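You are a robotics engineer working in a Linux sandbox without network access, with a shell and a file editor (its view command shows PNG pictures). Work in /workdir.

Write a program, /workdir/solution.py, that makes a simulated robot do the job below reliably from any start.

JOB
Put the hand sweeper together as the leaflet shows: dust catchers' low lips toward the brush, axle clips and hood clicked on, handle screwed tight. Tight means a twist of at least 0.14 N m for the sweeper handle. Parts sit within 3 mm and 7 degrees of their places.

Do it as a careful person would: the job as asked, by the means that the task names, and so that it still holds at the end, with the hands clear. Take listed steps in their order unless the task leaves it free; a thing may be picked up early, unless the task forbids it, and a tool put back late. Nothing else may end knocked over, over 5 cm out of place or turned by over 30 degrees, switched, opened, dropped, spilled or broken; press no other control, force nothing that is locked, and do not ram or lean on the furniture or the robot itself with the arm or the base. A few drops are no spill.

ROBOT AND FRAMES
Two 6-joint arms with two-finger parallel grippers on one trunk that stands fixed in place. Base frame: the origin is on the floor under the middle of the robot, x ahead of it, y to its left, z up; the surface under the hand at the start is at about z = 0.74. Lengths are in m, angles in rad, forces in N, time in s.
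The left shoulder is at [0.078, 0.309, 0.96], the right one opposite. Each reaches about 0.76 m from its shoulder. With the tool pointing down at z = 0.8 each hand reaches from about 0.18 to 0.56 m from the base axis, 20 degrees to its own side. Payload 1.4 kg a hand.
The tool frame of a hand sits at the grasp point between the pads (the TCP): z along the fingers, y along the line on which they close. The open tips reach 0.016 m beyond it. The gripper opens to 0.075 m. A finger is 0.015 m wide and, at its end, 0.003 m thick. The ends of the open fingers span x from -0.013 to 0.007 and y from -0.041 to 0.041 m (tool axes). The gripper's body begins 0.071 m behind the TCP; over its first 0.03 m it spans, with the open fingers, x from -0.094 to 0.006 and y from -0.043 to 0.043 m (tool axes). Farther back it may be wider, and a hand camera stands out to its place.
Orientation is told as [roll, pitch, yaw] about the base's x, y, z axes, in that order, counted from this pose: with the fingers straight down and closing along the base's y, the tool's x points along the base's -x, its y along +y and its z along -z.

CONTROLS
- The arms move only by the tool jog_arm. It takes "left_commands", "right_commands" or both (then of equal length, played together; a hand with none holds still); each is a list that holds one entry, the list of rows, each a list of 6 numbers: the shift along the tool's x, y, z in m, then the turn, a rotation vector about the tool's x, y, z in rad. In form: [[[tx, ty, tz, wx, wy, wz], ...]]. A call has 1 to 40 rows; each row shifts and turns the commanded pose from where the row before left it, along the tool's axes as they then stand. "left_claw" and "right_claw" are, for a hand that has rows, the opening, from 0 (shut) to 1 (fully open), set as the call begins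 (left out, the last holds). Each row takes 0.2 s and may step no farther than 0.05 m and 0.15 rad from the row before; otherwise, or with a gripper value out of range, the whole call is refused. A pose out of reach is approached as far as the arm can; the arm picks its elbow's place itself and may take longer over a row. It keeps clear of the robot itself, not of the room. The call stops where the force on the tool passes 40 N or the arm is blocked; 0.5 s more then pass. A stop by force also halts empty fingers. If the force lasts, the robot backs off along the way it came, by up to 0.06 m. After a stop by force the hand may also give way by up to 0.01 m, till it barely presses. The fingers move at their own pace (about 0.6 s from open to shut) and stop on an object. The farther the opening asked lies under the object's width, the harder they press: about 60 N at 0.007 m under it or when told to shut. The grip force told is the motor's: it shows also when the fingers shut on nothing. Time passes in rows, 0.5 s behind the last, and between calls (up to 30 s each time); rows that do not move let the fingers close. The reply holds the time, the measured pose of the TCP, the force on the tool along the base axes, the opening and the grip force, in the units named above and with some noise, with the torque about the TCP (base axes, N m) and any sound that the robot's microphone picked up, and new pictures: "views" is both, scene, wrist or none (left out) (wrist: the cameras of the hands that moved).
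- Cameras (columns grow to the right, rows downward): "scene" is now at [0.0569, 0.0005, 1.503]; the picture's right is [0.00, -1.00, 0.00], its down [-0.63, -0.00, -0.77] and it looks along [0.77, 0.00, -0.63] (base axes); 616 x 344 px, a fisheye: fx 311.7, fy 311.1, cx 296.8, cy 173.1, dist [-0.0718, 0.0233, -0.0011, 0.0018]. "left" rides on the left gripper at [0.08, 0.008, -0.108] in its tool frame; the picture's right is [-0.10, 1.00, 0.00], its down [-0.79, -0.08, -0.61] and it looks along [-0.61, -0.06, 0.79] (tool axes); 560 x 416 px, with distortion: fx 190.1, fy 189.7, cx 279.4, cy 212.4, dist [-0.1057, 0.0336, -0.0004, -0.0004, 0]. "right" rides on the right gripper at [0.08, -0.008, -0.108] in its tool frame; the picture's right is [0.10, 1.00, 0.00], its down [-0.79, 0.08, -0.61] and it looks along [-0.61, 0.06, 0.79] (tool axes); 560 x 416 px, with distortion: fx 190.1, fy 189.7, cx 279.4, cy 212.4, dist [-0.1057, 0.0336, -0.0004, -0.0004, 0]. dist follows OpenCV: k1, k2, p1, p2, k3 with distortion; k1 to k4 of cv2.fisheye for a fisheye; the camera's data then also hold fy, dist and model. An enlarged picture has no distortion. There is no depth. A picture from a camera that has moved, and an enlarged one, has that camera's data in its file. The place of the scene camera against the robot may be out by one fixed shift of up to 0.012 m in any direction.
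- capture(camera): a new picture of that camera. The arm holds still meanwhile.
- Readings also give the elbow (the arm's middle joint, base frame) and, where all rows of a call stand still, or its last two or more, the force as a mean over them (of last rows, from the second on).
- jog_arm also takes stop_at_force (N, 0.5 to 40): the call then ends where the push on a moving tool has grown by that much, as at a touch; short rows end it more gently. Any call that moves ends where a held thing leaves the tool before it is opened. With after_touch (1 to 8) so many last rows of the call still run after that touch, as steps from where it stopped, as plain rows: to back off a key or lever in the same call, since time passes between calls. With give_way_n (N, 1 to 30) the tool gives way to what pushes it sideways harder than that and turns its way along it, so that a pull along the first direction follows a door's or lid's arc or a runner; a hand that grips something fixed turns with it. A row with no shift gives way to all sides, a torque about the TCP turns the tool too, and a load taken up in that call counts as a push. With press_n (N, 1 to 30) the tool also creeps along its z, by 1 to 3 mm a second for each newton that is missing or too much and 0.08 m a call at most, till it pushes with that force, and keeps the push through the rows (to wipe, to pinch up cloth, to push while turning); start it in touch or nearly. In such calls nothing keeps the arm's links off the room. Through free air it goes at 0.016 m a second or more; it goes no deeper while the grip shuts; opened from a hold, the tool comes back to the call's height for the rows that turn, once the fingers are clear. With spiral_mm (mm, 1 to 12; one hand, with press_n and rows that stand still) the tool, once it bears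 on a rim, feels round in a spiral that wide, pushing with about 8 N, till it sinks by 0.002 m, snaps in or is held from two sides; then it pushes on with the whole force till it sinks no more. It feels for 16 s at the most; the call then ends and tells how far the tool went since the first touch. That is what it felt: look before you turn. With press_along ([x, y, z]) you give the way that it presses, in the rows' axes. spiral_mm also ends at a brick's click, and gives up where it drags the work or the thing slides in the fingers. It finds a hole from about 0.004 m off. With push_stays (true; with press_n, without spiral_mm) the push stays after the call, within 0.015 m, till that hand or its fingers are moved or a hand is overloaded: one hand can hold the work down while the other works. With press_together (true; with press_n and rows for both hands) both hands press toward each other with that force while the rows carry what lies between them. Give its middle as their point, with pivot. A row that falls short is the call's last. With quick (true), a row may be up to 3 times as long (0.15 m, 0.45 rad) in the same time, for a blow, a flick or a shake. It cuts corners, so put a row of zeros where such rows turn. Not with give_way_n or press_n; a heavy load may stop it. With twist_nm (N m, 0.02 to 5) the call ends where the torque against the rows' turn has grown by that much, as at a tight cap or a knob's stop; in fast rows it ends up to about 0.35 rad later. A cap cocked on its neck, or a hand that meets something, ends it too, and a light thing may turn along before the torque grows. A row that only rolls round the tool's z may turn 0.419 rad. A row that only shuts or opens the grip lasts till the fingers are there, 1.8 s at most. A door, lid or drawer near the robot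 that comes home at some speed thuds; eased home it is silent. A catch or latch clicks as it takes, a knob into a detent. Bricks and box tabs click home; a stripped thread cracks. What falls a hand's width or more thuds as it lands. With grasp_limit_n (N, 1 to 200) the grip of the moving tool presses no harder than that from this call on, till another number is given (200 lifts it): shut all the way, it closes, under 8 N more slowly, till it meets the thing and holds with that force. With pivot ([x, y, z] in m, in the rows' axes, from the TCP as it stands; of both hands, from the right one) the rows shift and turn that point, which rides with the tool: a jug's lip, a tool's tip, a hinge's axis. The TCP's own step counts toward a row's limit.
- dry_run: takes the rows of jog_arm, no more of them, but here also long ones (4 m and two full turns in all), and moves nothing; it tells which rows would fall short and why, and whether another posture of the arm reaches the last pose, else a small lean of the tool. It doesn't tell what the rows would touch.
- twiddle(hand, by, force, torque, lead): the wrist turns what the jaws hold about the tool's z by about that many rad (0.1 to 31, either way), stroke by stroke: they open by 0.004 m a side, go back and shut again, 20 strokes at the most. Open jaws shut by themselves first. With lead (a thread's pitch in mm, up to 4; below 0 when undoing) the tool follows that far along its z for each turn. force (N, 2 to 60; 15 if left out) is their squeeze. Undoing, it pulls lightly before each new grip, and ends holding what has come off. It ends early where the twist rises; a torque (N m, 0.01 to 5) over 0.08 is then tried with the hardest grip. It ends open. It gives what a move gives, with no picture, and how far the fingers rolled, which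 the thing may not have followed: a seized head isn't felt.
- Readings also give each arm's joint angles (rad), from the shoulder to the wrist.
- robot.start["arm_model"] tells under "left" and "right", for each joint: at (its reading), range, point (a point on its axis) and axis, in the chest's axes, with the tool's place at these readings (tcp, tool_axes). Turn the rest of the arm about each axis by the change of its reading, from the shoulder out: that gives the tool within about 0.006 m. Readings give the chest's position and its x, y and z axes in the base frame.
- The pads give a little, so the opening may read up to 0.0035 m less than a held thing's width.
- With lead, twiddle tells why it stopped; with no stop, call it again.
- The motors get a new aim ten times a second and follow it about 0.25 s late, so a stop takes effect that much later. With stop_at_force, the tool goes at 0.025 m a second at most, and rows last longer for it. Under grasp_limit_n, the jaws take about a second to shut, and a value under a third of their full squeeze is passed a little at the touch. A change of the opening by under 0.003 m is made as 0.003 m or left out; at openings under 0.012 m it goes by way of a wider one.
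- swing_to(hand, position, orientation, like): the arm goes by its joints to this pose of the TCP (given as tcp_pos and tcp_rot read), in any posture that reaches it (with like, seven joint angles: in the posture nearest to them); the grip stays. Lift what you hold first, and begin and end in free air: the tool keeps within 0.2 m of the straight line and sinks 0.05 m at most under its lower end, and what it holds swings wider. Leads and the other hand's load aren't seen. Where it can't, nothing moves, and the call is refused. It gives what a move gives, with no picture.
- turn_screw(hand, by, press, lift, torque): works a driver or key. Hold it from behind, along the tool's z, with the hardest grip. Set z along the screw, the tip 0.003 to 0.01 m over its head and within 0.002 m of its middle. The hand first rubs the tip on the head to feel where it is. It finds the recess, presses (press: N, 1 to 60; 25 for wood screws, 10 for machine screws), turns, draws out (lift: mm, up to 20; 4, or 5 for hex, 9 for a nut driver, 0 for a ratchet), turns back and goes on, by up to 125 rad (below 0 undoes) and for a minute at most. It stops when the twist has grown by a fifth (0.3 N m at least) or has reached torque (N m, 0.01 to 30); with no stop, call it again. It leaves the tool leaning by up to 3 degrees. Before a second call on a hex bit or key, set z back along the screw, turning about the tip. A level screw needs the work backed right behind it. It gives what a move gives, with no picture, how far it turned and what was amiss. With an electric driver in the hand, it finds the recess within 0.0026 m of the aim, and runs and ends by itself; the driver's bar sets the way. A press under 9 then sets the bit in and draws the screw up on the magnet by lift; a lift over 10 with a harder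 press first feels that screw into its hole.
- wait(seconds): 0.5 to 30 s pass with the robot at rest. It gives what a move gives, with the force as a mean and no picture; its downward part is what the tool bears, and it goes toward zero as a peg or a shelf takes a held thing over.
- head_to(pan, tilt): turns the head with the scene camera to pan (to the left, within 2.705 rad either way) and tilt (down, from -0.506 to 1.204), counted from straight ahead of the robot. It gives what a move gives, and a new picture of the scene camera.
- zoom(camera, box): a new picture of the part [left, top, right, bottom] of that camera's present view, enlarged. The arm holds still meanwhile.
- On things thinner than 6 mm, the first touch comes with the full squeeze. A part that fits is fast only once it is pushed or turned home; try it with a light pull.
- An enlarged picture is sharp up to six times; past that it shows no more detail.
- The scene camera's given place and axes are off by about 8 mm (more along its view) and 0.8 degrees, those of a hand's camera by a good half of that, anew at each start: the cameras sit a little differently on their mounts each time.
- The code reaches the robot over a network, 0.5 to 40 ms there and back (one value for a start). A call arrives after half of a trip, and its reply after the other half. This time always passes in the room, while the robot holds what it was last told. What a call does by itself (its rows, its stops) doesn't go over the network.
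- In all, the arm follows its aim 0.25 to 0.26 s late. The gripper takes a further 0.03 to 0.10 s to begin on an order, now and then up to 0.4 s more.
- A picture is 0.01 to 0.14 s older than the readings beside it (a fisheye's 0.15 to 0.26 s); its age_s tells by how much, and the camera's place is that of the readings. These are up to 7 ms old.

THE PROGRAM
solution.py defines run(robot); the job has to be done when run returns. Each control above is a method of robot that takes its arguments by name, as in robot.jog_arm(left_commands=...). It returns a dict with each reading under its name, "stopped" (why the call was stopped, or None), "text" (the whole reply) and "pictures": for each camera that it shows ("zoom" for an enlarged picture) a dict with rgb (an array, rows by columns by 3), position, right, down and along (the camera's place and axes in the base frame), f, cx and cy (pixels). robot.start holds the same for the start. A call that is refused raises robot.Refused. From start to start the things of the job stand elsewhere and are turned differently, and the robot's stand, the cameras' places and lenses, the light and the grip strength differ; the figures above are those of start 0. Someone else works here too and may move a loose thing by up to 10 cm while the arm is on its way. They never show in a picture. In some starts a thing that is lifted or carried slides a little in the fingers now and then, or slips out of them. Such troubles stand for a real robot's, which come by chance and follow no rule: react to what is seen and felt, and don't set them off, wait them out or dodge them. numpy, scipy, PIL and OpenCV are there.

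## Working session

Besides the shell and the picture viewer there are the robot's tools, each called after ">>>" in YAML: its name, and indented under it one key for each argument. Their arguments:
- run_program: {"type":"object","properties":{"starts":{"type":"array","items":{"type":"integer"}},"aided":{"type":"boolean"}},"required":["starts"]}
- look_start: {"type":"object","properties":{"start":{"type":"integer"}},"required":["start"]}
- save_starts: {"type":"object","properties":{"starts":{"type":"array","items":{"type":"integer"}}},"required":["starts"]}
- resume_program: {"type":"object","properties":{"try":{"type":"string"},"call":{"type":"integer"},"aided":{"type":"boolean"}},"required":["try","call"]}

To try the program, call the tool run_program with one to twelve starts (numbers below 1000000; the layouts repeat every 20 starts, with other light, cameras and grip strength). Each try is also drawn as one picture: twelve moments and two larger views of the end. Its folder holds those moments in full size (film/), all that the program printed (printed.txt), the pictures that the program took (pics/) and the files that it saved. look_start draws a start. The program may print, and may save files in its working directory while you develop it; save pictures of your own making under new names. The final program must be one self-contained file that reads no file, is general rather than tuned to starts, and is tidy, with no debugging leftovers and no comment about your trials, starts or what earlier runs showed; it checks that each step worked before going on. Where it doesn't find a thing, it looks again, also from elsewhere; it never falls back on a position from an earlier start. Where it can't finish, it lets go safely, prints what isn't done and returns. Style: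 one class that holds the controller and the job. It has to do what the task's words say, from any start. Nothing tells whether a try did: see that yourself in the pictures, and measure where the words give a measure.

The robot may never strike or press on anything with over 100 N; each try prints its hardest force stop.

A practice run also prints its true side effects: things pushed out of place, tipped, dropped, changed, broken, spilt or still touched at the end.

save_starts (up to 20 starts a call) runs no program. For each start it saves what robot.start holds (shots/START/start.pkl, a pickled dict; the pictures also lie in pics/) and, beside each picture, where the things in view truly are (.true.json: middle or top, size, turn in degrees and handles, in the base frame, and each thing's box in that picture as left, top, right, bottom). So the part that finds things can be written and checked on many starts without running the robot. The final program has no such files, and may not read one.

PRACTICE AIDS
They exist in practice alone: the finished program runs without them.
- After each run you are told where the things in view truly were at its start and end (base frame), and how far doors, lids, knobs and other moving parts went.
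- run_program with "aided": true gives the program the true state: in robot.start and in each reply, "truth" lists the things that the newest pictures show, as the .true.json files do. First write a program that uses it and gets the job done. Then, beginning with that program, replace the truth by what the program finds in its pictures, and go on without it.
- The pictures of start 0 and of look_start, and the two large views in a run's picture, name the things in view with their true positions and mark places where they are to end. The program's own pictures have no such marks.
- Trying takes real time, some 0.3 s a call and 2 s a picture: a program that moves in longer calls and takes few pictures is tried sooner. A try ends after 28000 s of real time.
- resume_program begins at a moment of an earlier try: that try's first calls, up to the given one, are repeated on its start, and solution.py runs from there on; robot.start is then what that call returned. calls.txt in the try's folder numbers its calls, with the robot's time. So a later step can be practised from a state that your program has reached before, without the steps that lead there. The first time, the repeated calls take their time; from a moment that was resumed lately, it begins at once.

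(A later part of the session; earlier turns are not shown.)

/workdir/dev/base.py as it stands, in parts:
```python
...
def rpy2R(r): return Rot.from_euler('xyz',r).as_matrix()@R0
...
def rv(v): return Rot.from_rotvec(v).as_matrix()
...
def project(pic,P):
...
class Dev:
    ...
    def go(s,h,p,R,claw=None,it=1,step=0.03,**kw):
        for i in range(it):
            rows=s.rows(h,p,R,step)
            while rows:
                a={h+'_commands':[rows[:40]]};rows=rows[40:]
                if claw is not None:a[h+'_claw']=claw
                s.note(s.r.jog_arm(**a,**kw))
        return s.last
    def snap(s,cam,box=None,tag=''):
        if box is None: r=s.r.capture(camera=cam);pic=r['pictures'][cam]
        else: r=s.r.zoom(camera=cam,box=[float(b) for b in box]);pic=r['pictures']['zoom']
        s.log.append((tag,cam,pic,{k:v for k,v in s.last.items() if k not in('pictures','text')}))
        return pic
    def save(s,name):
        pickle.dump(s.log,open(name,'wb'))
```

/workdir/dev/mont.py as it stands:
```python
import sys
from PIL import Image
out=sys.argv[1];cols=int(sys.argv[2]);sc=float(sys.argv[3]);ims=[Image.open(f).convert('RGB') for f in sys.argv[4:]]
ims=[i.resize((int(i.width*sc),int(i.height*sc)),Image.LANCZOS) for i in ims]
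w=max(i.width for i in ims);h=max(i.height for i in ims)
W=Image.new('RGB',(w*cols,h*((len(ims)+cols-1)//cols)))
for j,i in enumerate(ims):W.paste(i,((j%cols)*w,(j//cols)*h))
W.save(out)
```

View /workdir/pics/a.png

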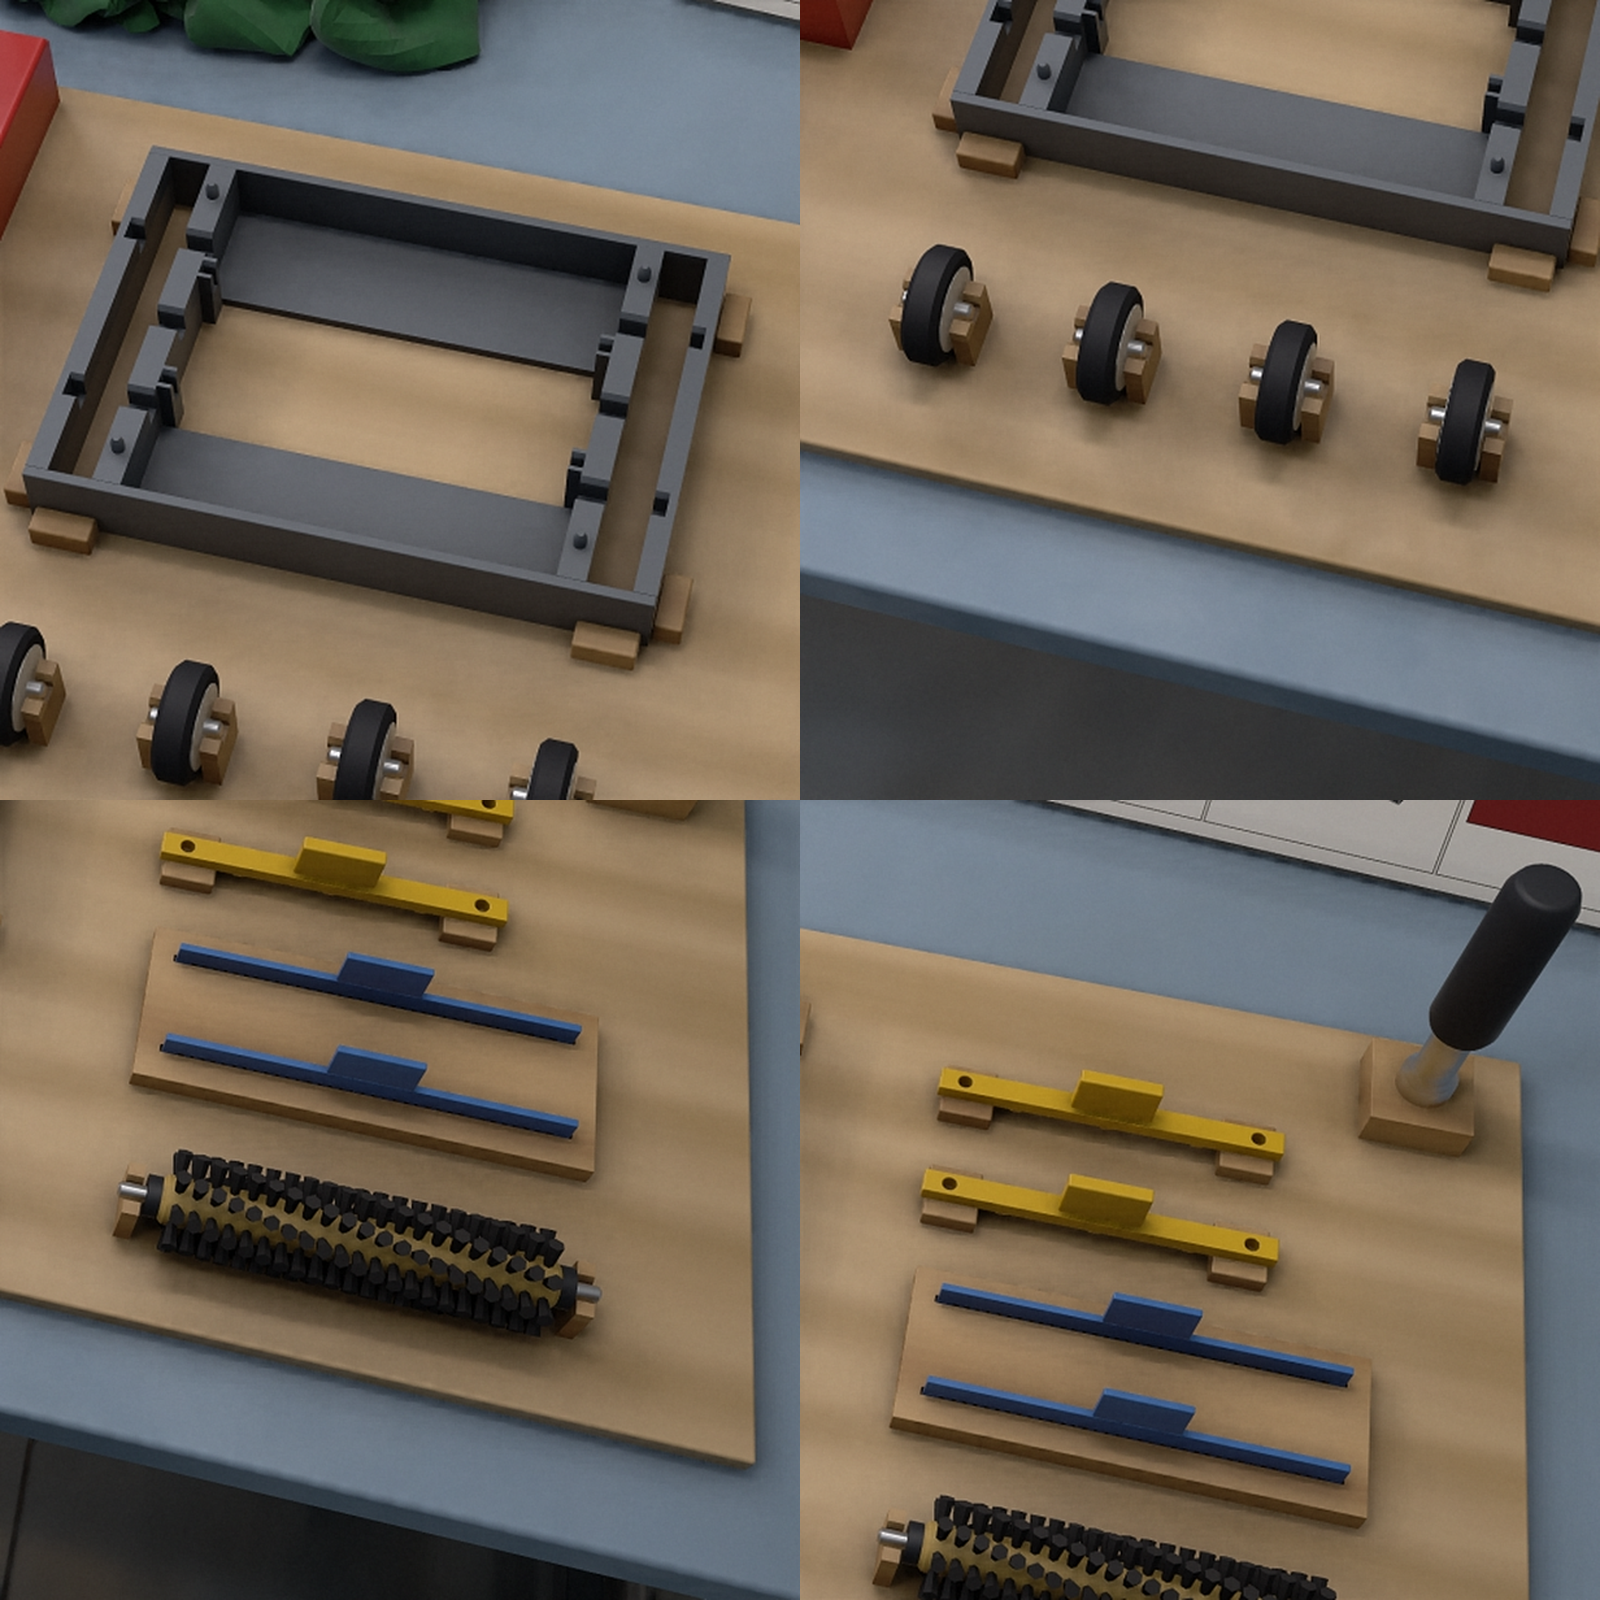

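View /workdir/pics/b.png

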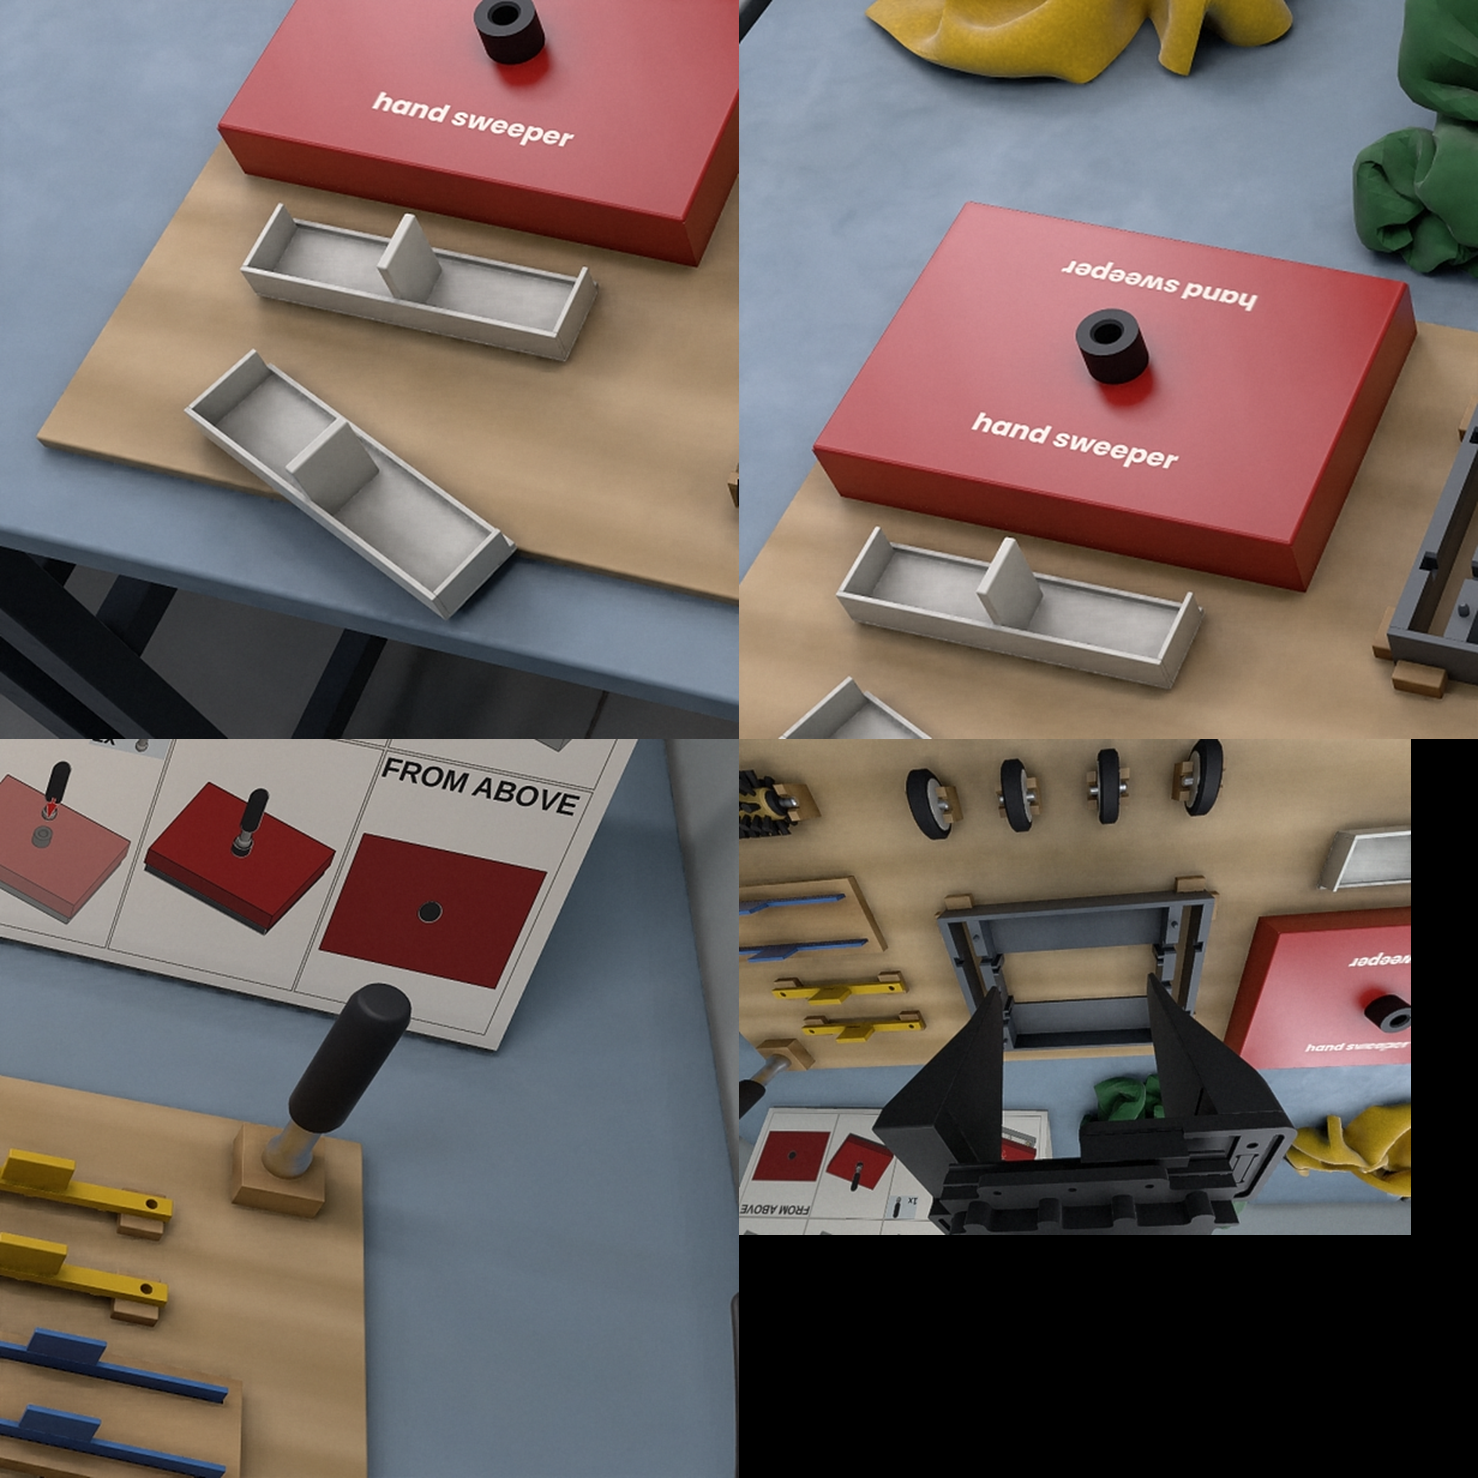

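View /workdir/pics/c.png

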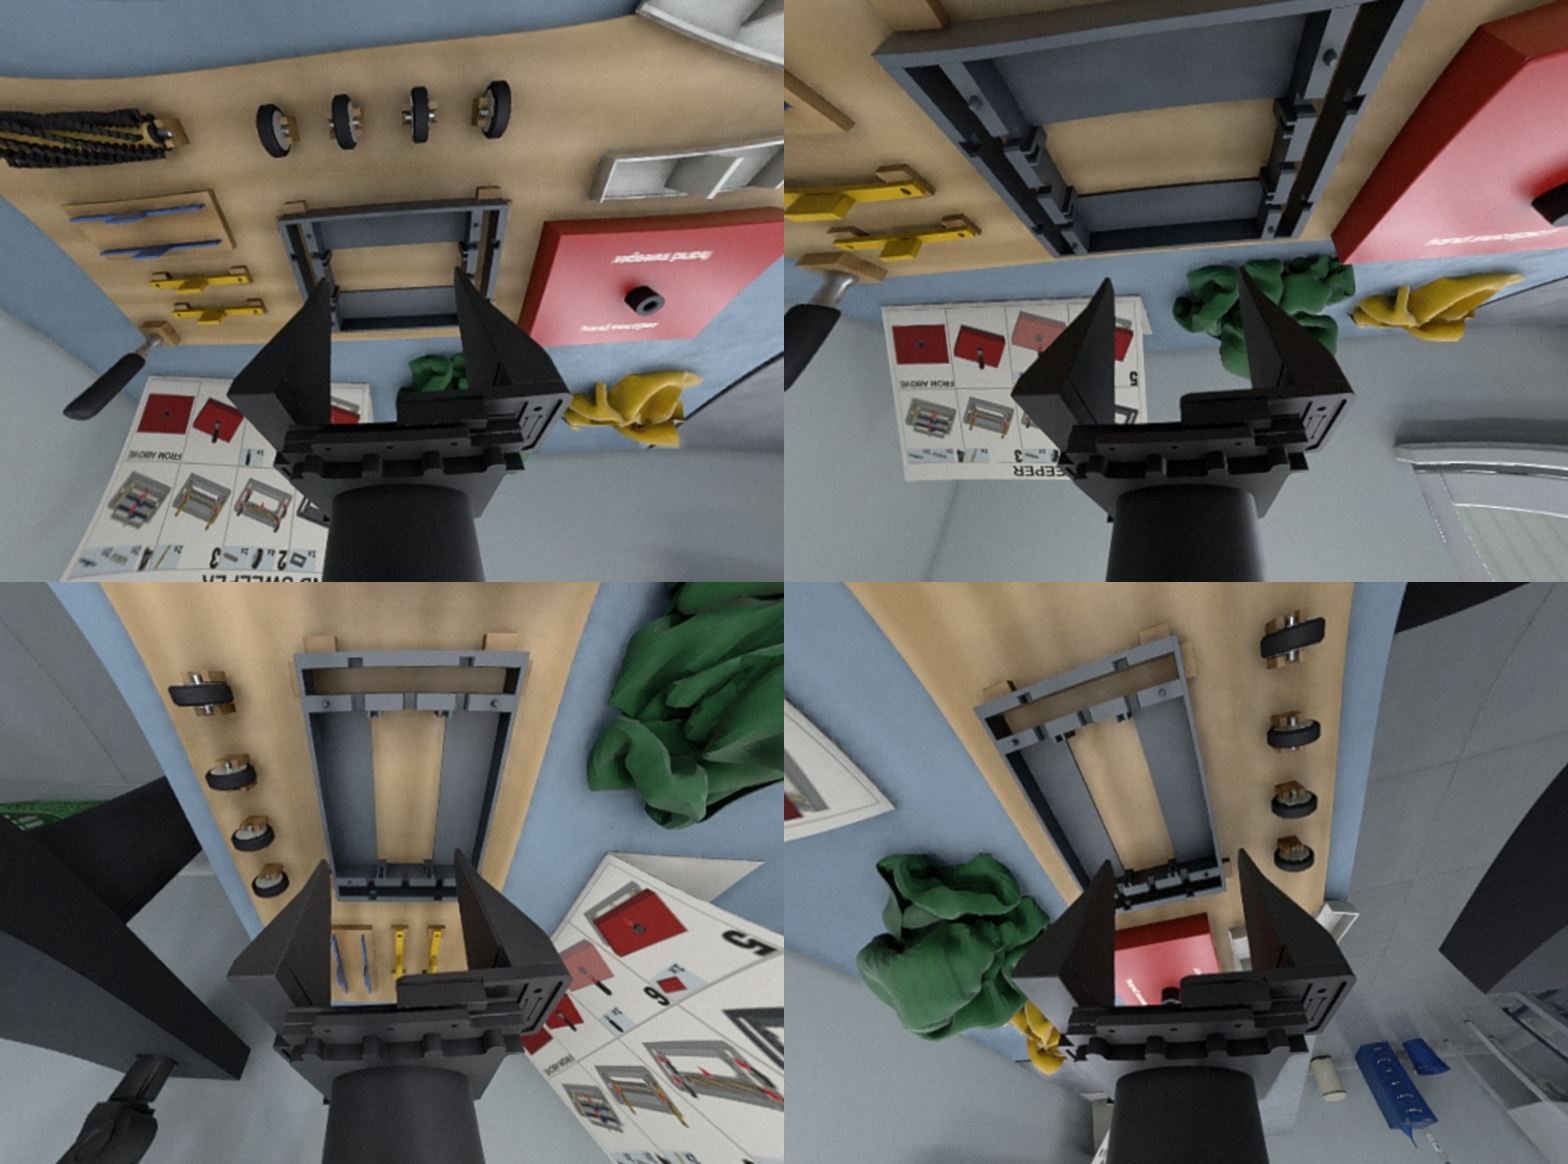

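```bash
cd /workdir && cat >> dev/base.py <<'EOF'
def ik(h,p,R):
    """returns joint angles (6) and stretch"""
    sg=1 if h=='left' else -1
    W=np.array(p)-0.1661*R[:,2]-0.0445*R[:,0]-np.array([0.06,0.3*sg,0.96])
    az=math.atan2(W[1],W[0]);u=np.array([math.cos(az),math.sin(az),0]);n=np.array([-u[1],u[0],0])
    z=R[:,2];a=math.atan2(z@u,z[2])%(2*math.pi)
    side=math.asin(np.clip(z@n,-1,1))
    r=W@u-0.02-0.074*math.sin(a);hh=W[2]-0.074*math.cos(a)
    L=math.hypot(r,hh);l1,l2=0.264,0.2522
    e=math.acos(np.clip((L*L-l1*l1-l2*l2)/(2*l1*l2),-1,1))
    q2=math.atan2(r,hh)-math.atan2(l2*math.sin(e),l1+l2*math.cos(e));q4=e+0.24;q5=a-q2-q4
    ax6=np.array([-math.cos(a)*u[0],-math.cos(a)*u[1],math.sin(a)])
    q7=math.atan2(-R[:,1]@ax6,-R[:,0]@ax6)
    return np.array([-sg*az,q2,q4,q5,math.pi/2+side,q7]),L
EOF
cat > /tmp/t.py <<'EOF'
exec(open('/workdir/dev/base.py').read())
L=pickle.load(open('/workdir/runs/004_start1/e1.pkl','rb'))
np.set_printoptions(precision=3,suppress=True,linewidth=150)
for t in L[6:]:
    s=t[3]
    for h in('left','right'):
        print(h,ik(h,s[h+'_tcp_pos'],rpy2R(s[h+'_tcp_rot'])),s[h+'_joint angles'])
print(L[-1][3])
for i in range(0,20,3):
    s=pickle.load(open(f'/workdir/shots/{i}/start.pkl','rb'))
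    for c,p in s['pictures'].items():
        if c!='scene':
            R=rpy2R(s[c+'_tcp_rot']);print(i,c,R.T@(p['position']-s[c+'_tcp_pos']),R.T@p['right'],R.T@p['along'],p['f'],p['fy'],p['cx'],p['cy'],p['dist'],p['rgb'].shape)
        else: print(i,c,p['position'],p['f'],p['fy'],p['cx'],p['cy'],p['dist'],p['rgb'].shape)
EOF
python3 /tmp/t.py
```

```text
left (array([-0.805,  0.077,  1.665,  1.393,  1.573, -0.508]), 0.3906887415784892) [-0.806, 0.075, 0.0, 1.667, 1.393, 1.573, -0.51]
right (array([ 0.004, -0.131,  1.871,  1.397,  1.573, -0.004]), 0.35400464019053823) [0.003, -0.133, 0.0, 1.871, 1.398, 1.569, 0.003]
left (array([0.342, 0.741, 1.122, 1.274, 1.568, 0.344]), 0.46680916140462836) [0.342, 0.738, 0.0, 1.126, 1.272, 1.567, 0.344]
right (array([ 0.003, -0.131,  1.871,  1.396,  1.573, -0.003]), 0.35392533774421553) [0.003, -0.133, 0.0, 1.873, 1.398, 1.569, 0.003]
left (array([0.342, 0.741, 1.122, 1.274, 1.568, 0.344]), 0.46680916140462836) [0.342, 0.738, 0.0, 1.126, 1.272, 1.567, 0.344]
right (array([ 0.003, -0.131,  1.871,  1.396,  1.573, -0.003]), 0.35392533774421553) [0.003, -0.133, 0.0, 1.873, 1.398, 1.569, 0.003]
left (array([0.34 , 0.66 , 1.467, 0.543, 1.734, 0.3  ]), 0.4221380997319142) [0.34, 0.658, 0.0, 1.471, 0.541, 1.735, 0.3]
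right (array([ 0.003, -0.13 ,  1.871,  1.397,  1.573, -0.003]), 0.35403851236522454) [0.003, -0.133, 0.0, 1.873, 1.398, 1.569, 0.003]
left (array([ 0.416,  0.931,  0.87 ,  1.337,  1.574, -1.083]), 0.4907827028949133) [0.415, 0.929, 0.0, 0.874, 1.335, 1.574, -1.084]
right (array([ 0.002, -0.131,  1.872,  1.397,  1.573, -0.002]), 0.3538366875276132) [0.003, -0.133, 0.0, 1.873, 1.398, 1.569, 0.003]
left (array([0.253, 0.672, 1.324, 1.15 , 1.575, 1.66 ]), 0.44231879477647895) [0.255, 0.672, 0.0, 1.323, 1.152, 1.576, 1.662]
right (array([ 0.002, -0.132,  1.873,  1.396,  1.573, -0.002]), 0.3536350104003129) [0.003, -0.134, 0.0, 1.874, 1.398, 1.569, 0.003]
{'stopped': None, 'time_s': 23.7, 'left_tcp_pos': [0.4704, 0.1488, 0.8799], 'left_tcp_rot': [0.004, -0.005, 1.407], 'left_ft_force': [2.3, -1.1, 0.2], 'left_wrist_torque': [0.03, 0.03, -0.06], 'left_gripper_width': 0.0749, 'left_finger_force': 0.1, 'left_joint angles': [0.255, 0.672, 0.0, 1.323, 1.152, 1.576, 1.662], 'left_elbow': [0.238, 0.2541, 1.167], 'right_tcp_pos': [0.2534, -0.2991, 0.999], 'right_tcp_rot': [0.002, -0.004, 0.0], 'right_ft_force': [0.5, 0.2, 0.8], 'right_wrist_torque': [0.02, -0.02, -0.01], 'right_gripper_width': 0.0749, 'right_finger_force': 0.0, 'right_joint angles': [0.003, -0.134, 0.0, 1.874, 1.398, 1.569, 0.003], 'right_elbow': [0.0448, -0.2998, 1.2221], "left joints allow a turn about the tool's z of": [3.84, -0.349], 'chest position': [0.0002, -0.0001, 0.96], 'chest axes': [[1.0, 0.0, 0.0], [0.0, 1.0, 0.0], [0.0, 0.0, 1.0]], 'head pan, tilt': [0.248, 0.998]}
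0 scene [0.057 0.001 1.503] 311.7 311.1 296.8 173.1 [-0.072  0.023 -0.001  0.002] (344, 616, 3)
0 right [ 0.079 -0.008 -0.107] [ 0.097  0.995 -0.001] [-0.609  0.061  0.791] 190.1 189.7 279.4 212.4 [-0.106  0.034 -0.    -0.     0.   ] (416, 560, 3)
0 left [ 0.08   0.008 -0.107] [-0.097  0.995 -0.002] [-0.609 -0.057  0.791] 190.1 189.7 279.4 212.4 [-0.106  0.034 -0.    -0.     0.   ] (416, 560, 3)
3 scene [ 0.051 -0.01   1.493] 311.7 311.1 296.8 173.1 [-0.072  0.023 -0.001  0.002] (344, 616, 3)
3 right [ 0.08  -0.007 -0.107] [ 0.098  0.995 -0.001] [-0.61   0.061  0.79 ] 190.1 189.7 279.4 212.4 [-0.106  0.034 -0.    -0.     0.   ] (416, 560, 3)
3 left [ 0.08   0.008 -0.107] [-0.097  0.995 -0.001] [-0.609 -0.059  0.791] 190.1 189.7 279.4 212.4 [-0.106  0.034 -0.    -0.     0.   ] (416, 560, 3)
6 scene [0.039 0.026 1.481] 311.7 311.1 296.8 173.1 [-0.072  0.023 -0.001  0.002] (344, 616, 3)
6 right [ 0.08  -0.008 -0.107] [ 0.096  0.995 -0.001] [-0.609  0.059  0.791] 190.1 189.7 279.4 212.4 [-0.106  0.034 -0.    -0.     0.   ] (416, 560, 3)
6 left [ 0.08   0.008 -0.107] [-0.098  0.995  0.   ] [-0.609 -0.06   0.791] 190.1 189.7 279.4 212.4 [-0.106  0.034 -0.    -0.     0.   ] (416, 560, 3)
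9 scene [0.051 0.013 1.494] 311.7 311.1 296.8 173.1 [-0.072  0.023 -0.001  0.002] (344, 616, 3)
9 right [ 0.08  -0.008 -0.107] [ 0.097  0.995 -0.001] [-0.61  0.06  0.79] 190.1 189.7 279.4 212.4 [-0.106  0.034 -0.    -0.     0.   ] (416, 560, 3)
9 left [ 0.079  0.008 -0.107] [-0.097  0.995 -0.001] [-0.611 -0.059  0.79 ] 190.1 189.7 279.4 212.4 [-0.106  0.034 -0.    -0.     0.   ] (416, 560, 3)
12 scene [ 0.035 -0.003  1.473] 311.7 311.1 296.8 173.1 [-0.072  0.023 -0.001  0.002] (344, 616, 3)
12 right [ 0.08  -0.009 -0.107] [ 0.099  0.995 -0.001] [-0.609  0.062  0.791] 190.1 189.7 279.4 212.4 [-0.106  0.034 -0.    -0.     0.   ] (416, 560, 3)
12 left [ 0.08   0.008 -0.106] [-0.095  0.995  0.001] [-0.609 -0.059  0.791] 190.1 189.7 279.4 212.4 [-0.106  0.034 -0.    -0.     0.   ] (416, 560, 3)
15 scene [0.048 0.003 1.488] 311.7 311.1 296.8 173.1 [-0.072  0.023 -0.001  0.002] (344, 616, 3)
15 right [ 0.08  -0.009 -0.107] [ 0.098  0.995 -0.   ] [-0.609  0.06   0.791] 190.1 189.7 279.4 212.4 [-0.106  0.034 -0.    -0.     0.   ] (416, 560, 3)
15 left [ 0.08   0.008 -0.107] [-0.098  0.995 -0.   ] [-0.609 -0.06   0.791] 190.1 189.7 279.4 212.4 [-0.106  0.034 -0.    -0.     0.   ] (416, 560, 3)
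18 scene [ 0.018 -0.007  1.459] 311.7 311.1 296.8 173.1 [-0.072  0.023 -0.001  0.002] (344, 616, 3)
18 right [ 0.081 -0.007 -0.107] [ 0.096  0.995 -0.001] [-0.609  0.06   0.791] 190.1 189.7 279.4 212.4 [-0.106  0.034 -0.    -0.     0.   ] (416, 560, 3)
18 left [ 0.08   0.007 -0.107] [-0.098  0.995 -0.   ] [-0.608 -0.059  0.792] 190.1 189.7 279.4 212.4 [-0.106  0.034 -0.    -0.     0.   ] (416, 560, 3)
```

```bash
cd /workdir && cat > dev/e2.py <<'EOF'
def tool(yaw,tx=0,ty=0):
    """yaw about z, then lean the fingers toward +x by tx and +y by ty (deg)"""
    return rv(np.radians([ty,-tx,0]))@rpy2R([0,0,np.radians(yaw)])
def run(robot):
    d=Dev(robot)
    def view(h,p,R,targets,tag):
        q,L=ik(h,p,R);print(tag,np.round(q,2),round(L,3))
        if L>0.512 or abs(q[5])>2.03 or abs(q[3])>1.52: print('skip');return
        d.go(h,p,R,it=2)
        pic=d.snap(h,tag=tag)
        for t,w in targets:
            u,v=project(pic,t)[0]
            u=np.clip(u,w/2,560-w/2);v=np.clip(v,w*.37,416-w*.37)
            d.snap(h,[u-w/2,v-w*.37,u+w/2,v+w*.37],tag=tag)
    d.go('right',[0.25,-0.3,1.0],tool(0))
    FL=[0.512,0.228,0.77];FR=[0.512,0.068,0.77];F=[0.512,0.148,0.77]
    view('left',[0.50,0.148,0.86],tool(0,10),[(F,300),(FL,150),(FR,150)],'f0')
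    view('left',[0.44,0.148,0.82],tool(0,0),[(F,280),(FL,130),(FR,130),([0.362,0.178,0.77],150)],'f1')
    view('left',[0.36,0.148,0.84],tool(0,0),[([0.362,0.178,0.77],130),([0.362,0.238,0.77],130),(F,220)],'w0')
    view('left',[0.36,0.16,0.86],tool(-85,0),[([0.362,0.178,0.77],130),([0.362,0.118,0.77],100)],'w1')
    view('left',[0.505,0.15,0.83],tool(-90,5),[(FL,220),(FR,130)],'f2')
    view('left',[0.505,0.06,0.83],tool(-90,15,-10),[(FR,160),([0.43,-0.117,0.77],150)],'f3')
    view('left',[0.50,0.148,0.88],tool(0,0),[],'via')
    view('left',[0.50,0.23,0.83],tool(90,0),[(FL,160),(F,260)],'f4')
    view('left',[0.47,0.35,0.87],tool(90,0),[([0.422,0.423,0.77],150),([0.544,0.423,0.79],220)],'d0')
    view('left',[0.42,0.423,0.87],tool(0,0),[([0.422,0.423,0.77],220),([0.544,0.423,0.79],200)],'d1')
    view('left',[0.54,0.423,0.87],tool(0,15),[([0.422,0.423,0.77],250),([0.544,0.423,0.79],120)],'d2')
    view('left',[0.40,0.44,0.87],tool(-80,0),[([0.422,0.423,0.77],180),([0.321,0.41,0.77],180)],'d3')
    d.go('left',[0.25,0.45,0.98],tool(0))
    view('right',[0.36,-0.117,0.86],tool(0,0),[([0.352,-0.117,0.77],280),([0.352,-0.04,0.77],110),([0.437,-0.117,0.77],220)],'r0')
    view('right',[0.50,-0.10,0.85],tool(0,15),[([0.437,-0.117,0.77],280),([0.53,-0.097,0.77],180),([0.597,-0.217,0.79],130)],'r1')
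    view('right',[0.45,-0.117,0.86],tool(0,0),[],'via')
    view('right',[0.43,-0.08,0.85],tool(85,0),[([0.437,-0.117,0.77],200),([0.53,-0.097,0.77],160),([0.352,-0.117,0.77],180)],'r2')
    view('right',[0.43,-0.117,0.87],tool(0,0),[],'via')
    view('right',[0.43,-0.13,0.85],tool(-75,0),[([0.437,-0.117,0.77],200),([0.53,-0.097,0.77],160),([0.597,-0.217,0.80],150)],'r3')
    d.save('e2.pkl')
EOF
cat dev/base.py dev/e2.py > solution.py
```

```text
(no output)
```

>>> run_program:
  starts: [1]
  aided: true

```text
start 1: the program ran to its end; ended at 54 s after 91 calls; force stops 0; side effects: none; picture: runs/005_start1/film.png
truly, at the start (base frame, m): brush roller middle [0.352, -0.117, 0.769], turned 0.0 degrees; sweeper wheel middle [0.362, 0.238, 0.769], turned 0.0 degrees; sweeper wheel middle [0.362, 0.178, 0.769], turned 0.0 degrees; sweeper wheel middle [0.362, 0.118, 0.769], turned 0.0 degrees; sweeper wheel middle [0.362, 0.058, 0.769], turned 0.0 degrees; brush comb middle [0.417, -0.117, 0.769], turned -90.0 degrees; brush comb middle [0.457, -0.117, 0.769], turned -90.0 degrees; dust catcher middle [0.321, 0.41, 0.772], turned -112.0 degrees; dust catcher middle [0.422, 0.423, 0.772], turned -90.0 degrees; axle clip middle [0.507, -0.097, 0.768], turned 0.0 degrees; axle clip middle [0.557, -0.097, 0.768], turned 0.0 degrees; sweeper hood middle [0.544, 0.423, 0.777], turned -90.0 degrees; sweeper handle middle [0.597, -0.217, 0.82], turned -90.0 degrees; sweeper work board middle [0.472, 0.148, 0.756], turned -90.0 degrees; sweeper frame middle [0.512, 0.148, 0.766], turned -90.0 degrees
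truly, at the end (base frame, m): brush roller middle [0.352, -0.117, 0.769], turned 0.0 degrees; sweeper wheel middle [0.362, 0.238, 0.769], turned 0.0 degrees; sweeper wheel middle [0.362, 0.178, 0.769], turned 0.0 degrees; sweeper wheel middle [0.362, 0.118, 0.769], turned 0.0 degrees; sweeper wheel middle [0.362, 0.058, 0.769], turned 0.0 degrees; brush comb middle [0.417, -0.117, 0.769], turned -90.0 degrees; brush comb middle [0.457, -0.117, 0.769], turned -90.0 degrees; dust catcher middle [0.321, 0.41, 0.772], turned -112.0 degrees; dust catcher middle [0.422, 0.423, 0.772], turned -90.0 degrees; axle clip middle [0.507, -0.097, 0.768], turned 0.0 degrees; axle clip middle [0.557, -0.097, 0.768], turned 0.0 degrees; sweeper hood middle [0.544, 0.423, 0.777], turned -90.0 degrees; sweeper handle middle [0.597, -0.217, 0.82], turned -90.0 degrees; sweeper work board middle [0.472, 0.148, 0.756], turned -90.0 degrees; sweeper frame middle [0.512, 0.148, 0.766], turned -90.0 degrees; hand sweeper leaflet middle [0.825, -0.131, 0.873], turned -94.0 degrees
f0 [0.32 0.84 1.09 1.04 1.63 0.32] 0.47
f1 [0.34 0.81 1.32 1.   1.57 0.34] 0.442
w0 [0.42 0.51 1.75 0.88 1.57 0.42] 0.376
w1 [ 0.55  0.41  1.82  0.91  1.57 -0.94] 0.363
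f2 [ 0.42  0.87  1.18  1.01  1.61 -1.15] 0.46
f3 [ 0.57  0.81  1.3   0.71  1.56 -1.  ] 0.445
via [0.3  1.15 0.45 1.54 1.57 0.3 ] 0.513
skip
f4 [0.06 0.76 1.38 1.   1.57 1.63] 0.435
d0 [-0.23  0.63  1.43  1.08  1.57  1.34] 0.428
d1 [-0.3   0.64  1.41  1.09  1.57 -0.3 ] 0.43
d2 [-0.25  0.89  0.97  1.03  1.51 -0.24] 0.482
d3 [-0.27  0.41  1.77  0.96  1.57 -1.67] 0.372
r0 [ 0.49  0.53  1.63  0.98  1.57 -0.49] 0.396
r1 [ 0.43  0.84  1.13  0.92  1.46 -0.41] 0.465
via [ 0.4   0.87  1.07  1.21  1.57 -0.4 ] 0.473
r2 [0.62 0.81 1.21 1.12 1.57 0.87] 0.457
via [ 0.42  0.77  1.2   1.17  1.57 -0.42] 0.458
r3 [ 0.32  0.59  1.59  0.97  1.57 -1.63] 0.404
```

```bash
cd /workdir && cat > /tmp/t.py <<'EOF'
import pickle,cv2,os
L=pickle.load(open('/workdir/runs/005_start1/e2.pkl','rb'))
os.makedirs('pics/e2',exist_ok=True)
for i,t in enumerate(L):
    p=t[2];cv2.imwrite(f'pics/e2/{i:02d}.png',p['rgb'][:,:,::-1]);print(i,t[0],p['rgb'].shape,p['f'],p['cx'],p['cy'],p.get('model'))
EOF
python3 /tmp/t.py; python3 dev/mont.py pics/a.png 3 1.1 pics/e2/{01,02,03,05,06,07,17,18,20}.png
```

```text
0 f0 (416, 560, 3) 190.1 279.4 212.4 radial
1 f0 (414, 560, 3) 325.8 279.7 316.3 None
2 f0 (414, 560, 3) 647.6 0.2 443.8 None
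3 f0 (414, 560, 3) 655.9 550.1 394.5 None
4 f1 (416, 560, 3) 190.1 279.4 212.4 radial
5 f1 (414, 560, 3) 350.2 262.9 165.0 None
6 f1 (414, 560, 3) 761.4 -58.2 141.9 None
7 f1 (414, 560, 3) 773.0 541.9 100.0 None
8 f1 (414, 560, 3) 621.4 149.2 718.4 None
9 w0 (416, 560, 3) 190.1 279.4 212.4 radial
10 w0 (414, 560, 3) 776.9 144.7 409.4 None
11 w0 (414, 560, 3) 744.5 -104.5 425.5 None
12 w0 (414, 560, 3) 449.2 251.7 77.9 None
13 w1 (416, 560, 3) 190.1 279.4 212.4 radial
14 w1 (414, 560, 3) 767.6 269.0 503.0 None
15 w1 (414, 560, 3) 1044.7 263.9 319.3 None
16 f2 (416, 560, 3) 190.1 279.4 212.4 radial
17 f2 (414, 560, 3) 433.0 300.6 527.5 None
18 f2 (414, 560, 3) 795.4 244.2 116.6 None
19 f3 (416, 560, 3) 190.1 279.4 212.4 radial
20 f3 (414, 560, 3) 625.0 324.9 416.2 None
21 f3 (414, 560, 3) 656.4 462.4 -13.1 None
22 f4 (416, 560, 3) 190.1 279.4 212.4 radial
23 f4 (414, 560, 3) 595.5 882.0 618.3 None
24 f4 (414, 560, 3) 377.6 406.5 354.7 None
25 d0 (416, 560, 3) 190.1 279.4 212.4 radial
26 d0 (414, 560, 3) 633.2 995.2 765.9 None
27 d0 (414, 560, 3) 433.8 -129.5 -94.9 None
28 d1 (416, 560, 3) 190.1 279.4 212.4 radial
29 d1 (414, 560, 3) 449.5 278.5 350.5 None
30 d1 (414, 560, 3) 501.6 255.1 114.4 None
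31 d2 (416, 560, 3) 190.1 279.4 212.4 radial
32 d2 (414, 560, 3) 385.3 339.1 469.5 None
33 d2 (414, 560, 3) 836.9 290.5 514.7 None
34 d3 (416, 560, 3) 190.1 279.4 212.4 radial
35 d3 (414, 560, 3) 557.1 225.1 338.1 None
36 d3 (414, 560, 3) 546.1 494.4 322.3 None
37 r0 (416, 560, 3) 190.1 279.4 212.4 radial
38 r0 (414, 560, 3) 349.0 278.7 328.9 None
39 r0 (414, 560, 3) 897.4 -72.5 471.4 None
40 r0 (414, 560, 3) 456.9 295.7 200.7 None
41 r1 (416, 560, 3) 190.1 279.4 212.4 radial
42 r1 (414, 560, 3) 347.3 302.6 423.1 None
43 r1 (414, 560, 3) 559.9 270.3 344.3 None
44 r1 (414, 560, 3) 753.1 678.8 208.9 None
45 via (416, 560, 3) 190.1 279.4 212.4 radial
46 r2 (416, 560, 3) 190.1 279.4 212.4 radial
47 r2 (414, 560, 3) 486.7 300.6 442.8 None
48 r2 (414, 560, 3) 605.7 618.8 428.3 None
49 r2 (414, 560, 3) 535.8 28.3 459.6 None
50 via (416, 560, 3) 190.1 279.4 212.4 radial
51 r3 (416, 560, 3) 190.1 279.4 212.4 radial
52 r3 (414, 560, 3) 495.2 243.7 368.8 None
53 r3 (414, 560, 3) 604.3 -60.8 359.6 None
54 r3 (414, 560, 3) 645.4 -56.7 0.1 None
```

View /workdir/pics/a.png

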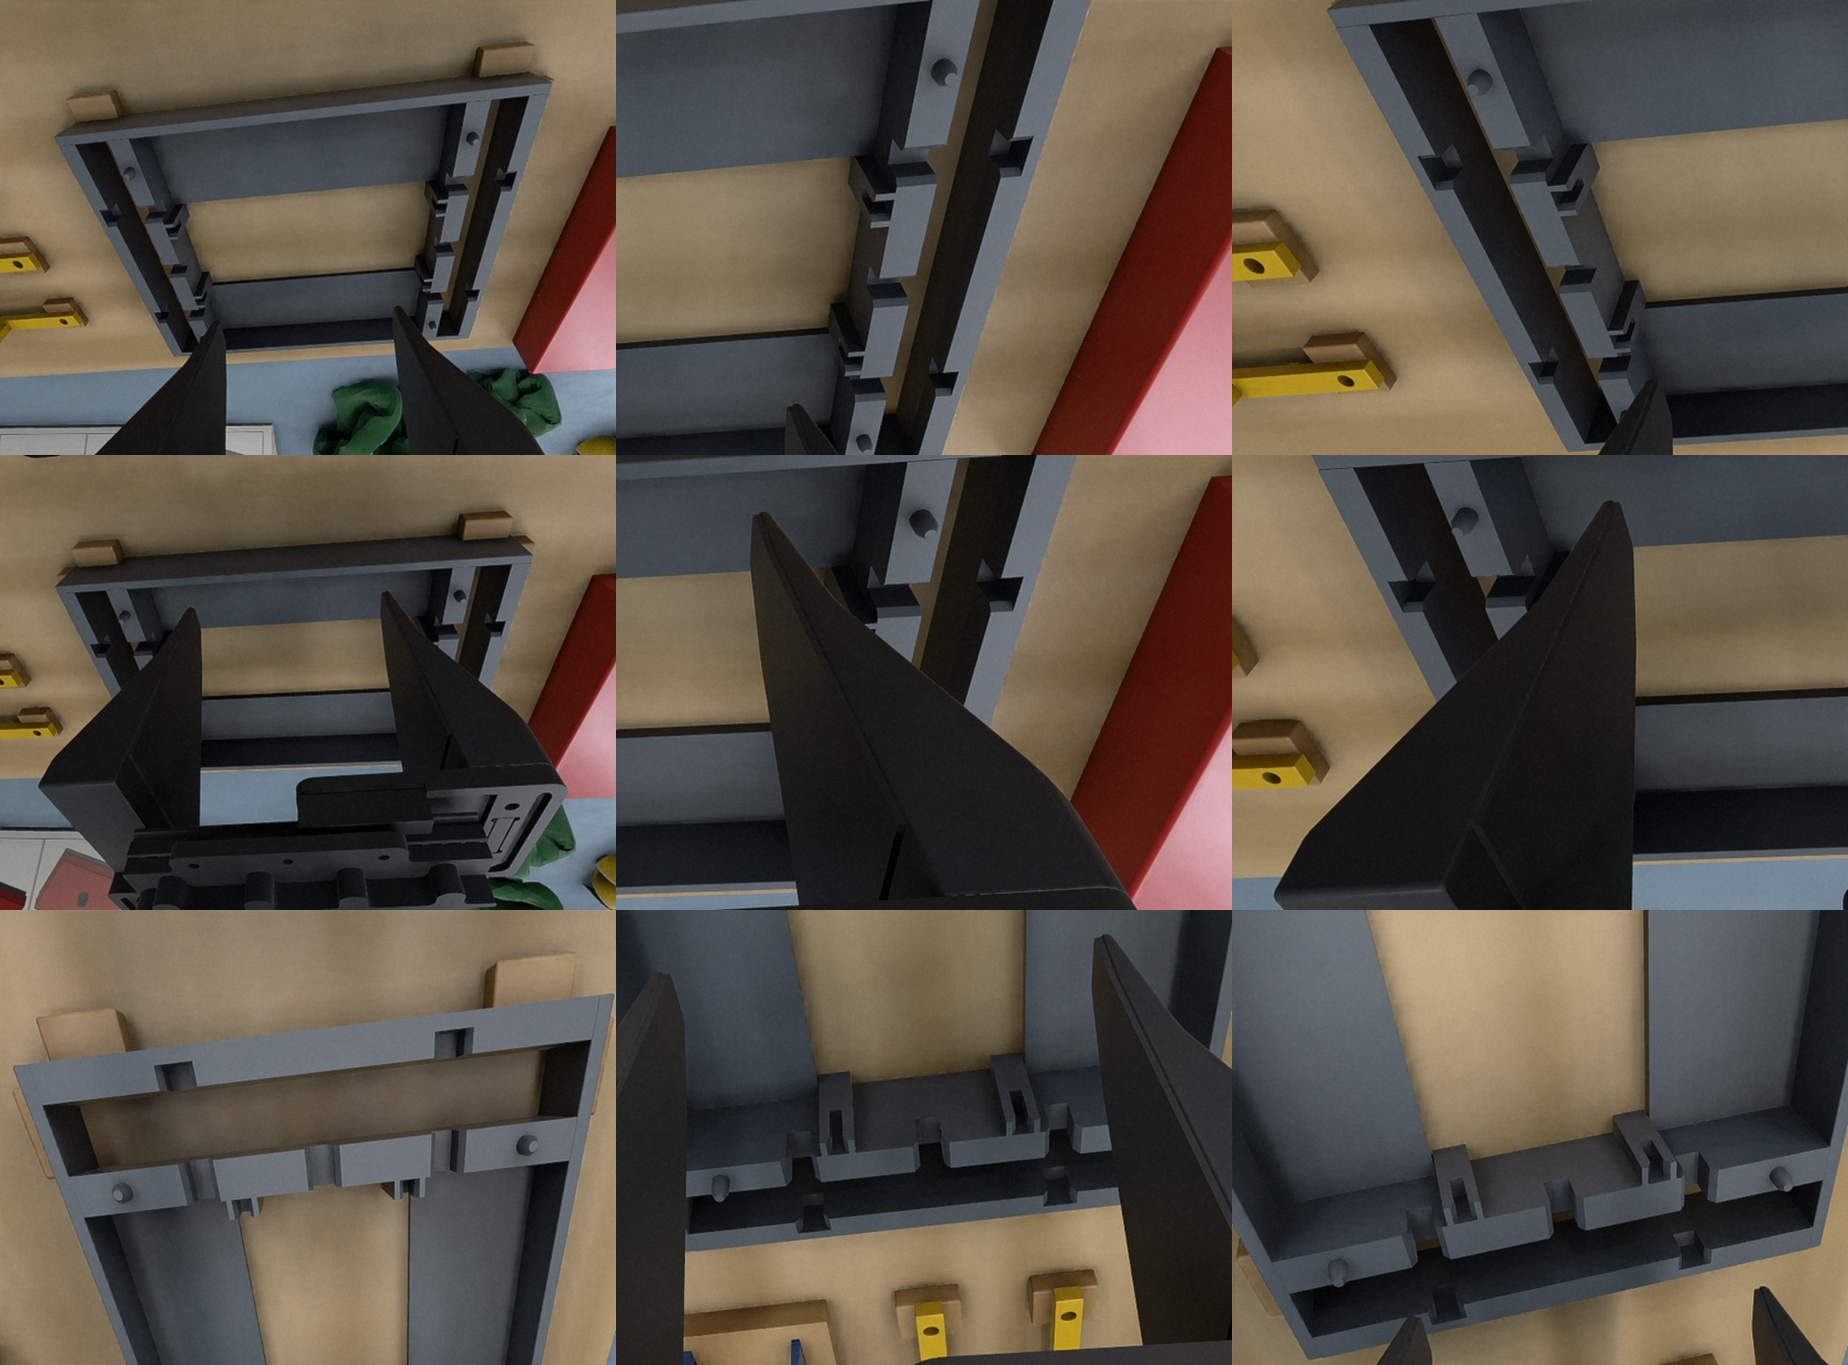

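```bash
cd /workdir && python3 dev/mont.py pics/a.png 3 1.1 pics/e2/{10,11,14,15,23,24,26,29,30}.png; python3 dev/mont.py pics/b.png 3 1.1 pics/e2/{33,35,36,38,39,43,44,47,52}.png
```

```text
(no output)
```

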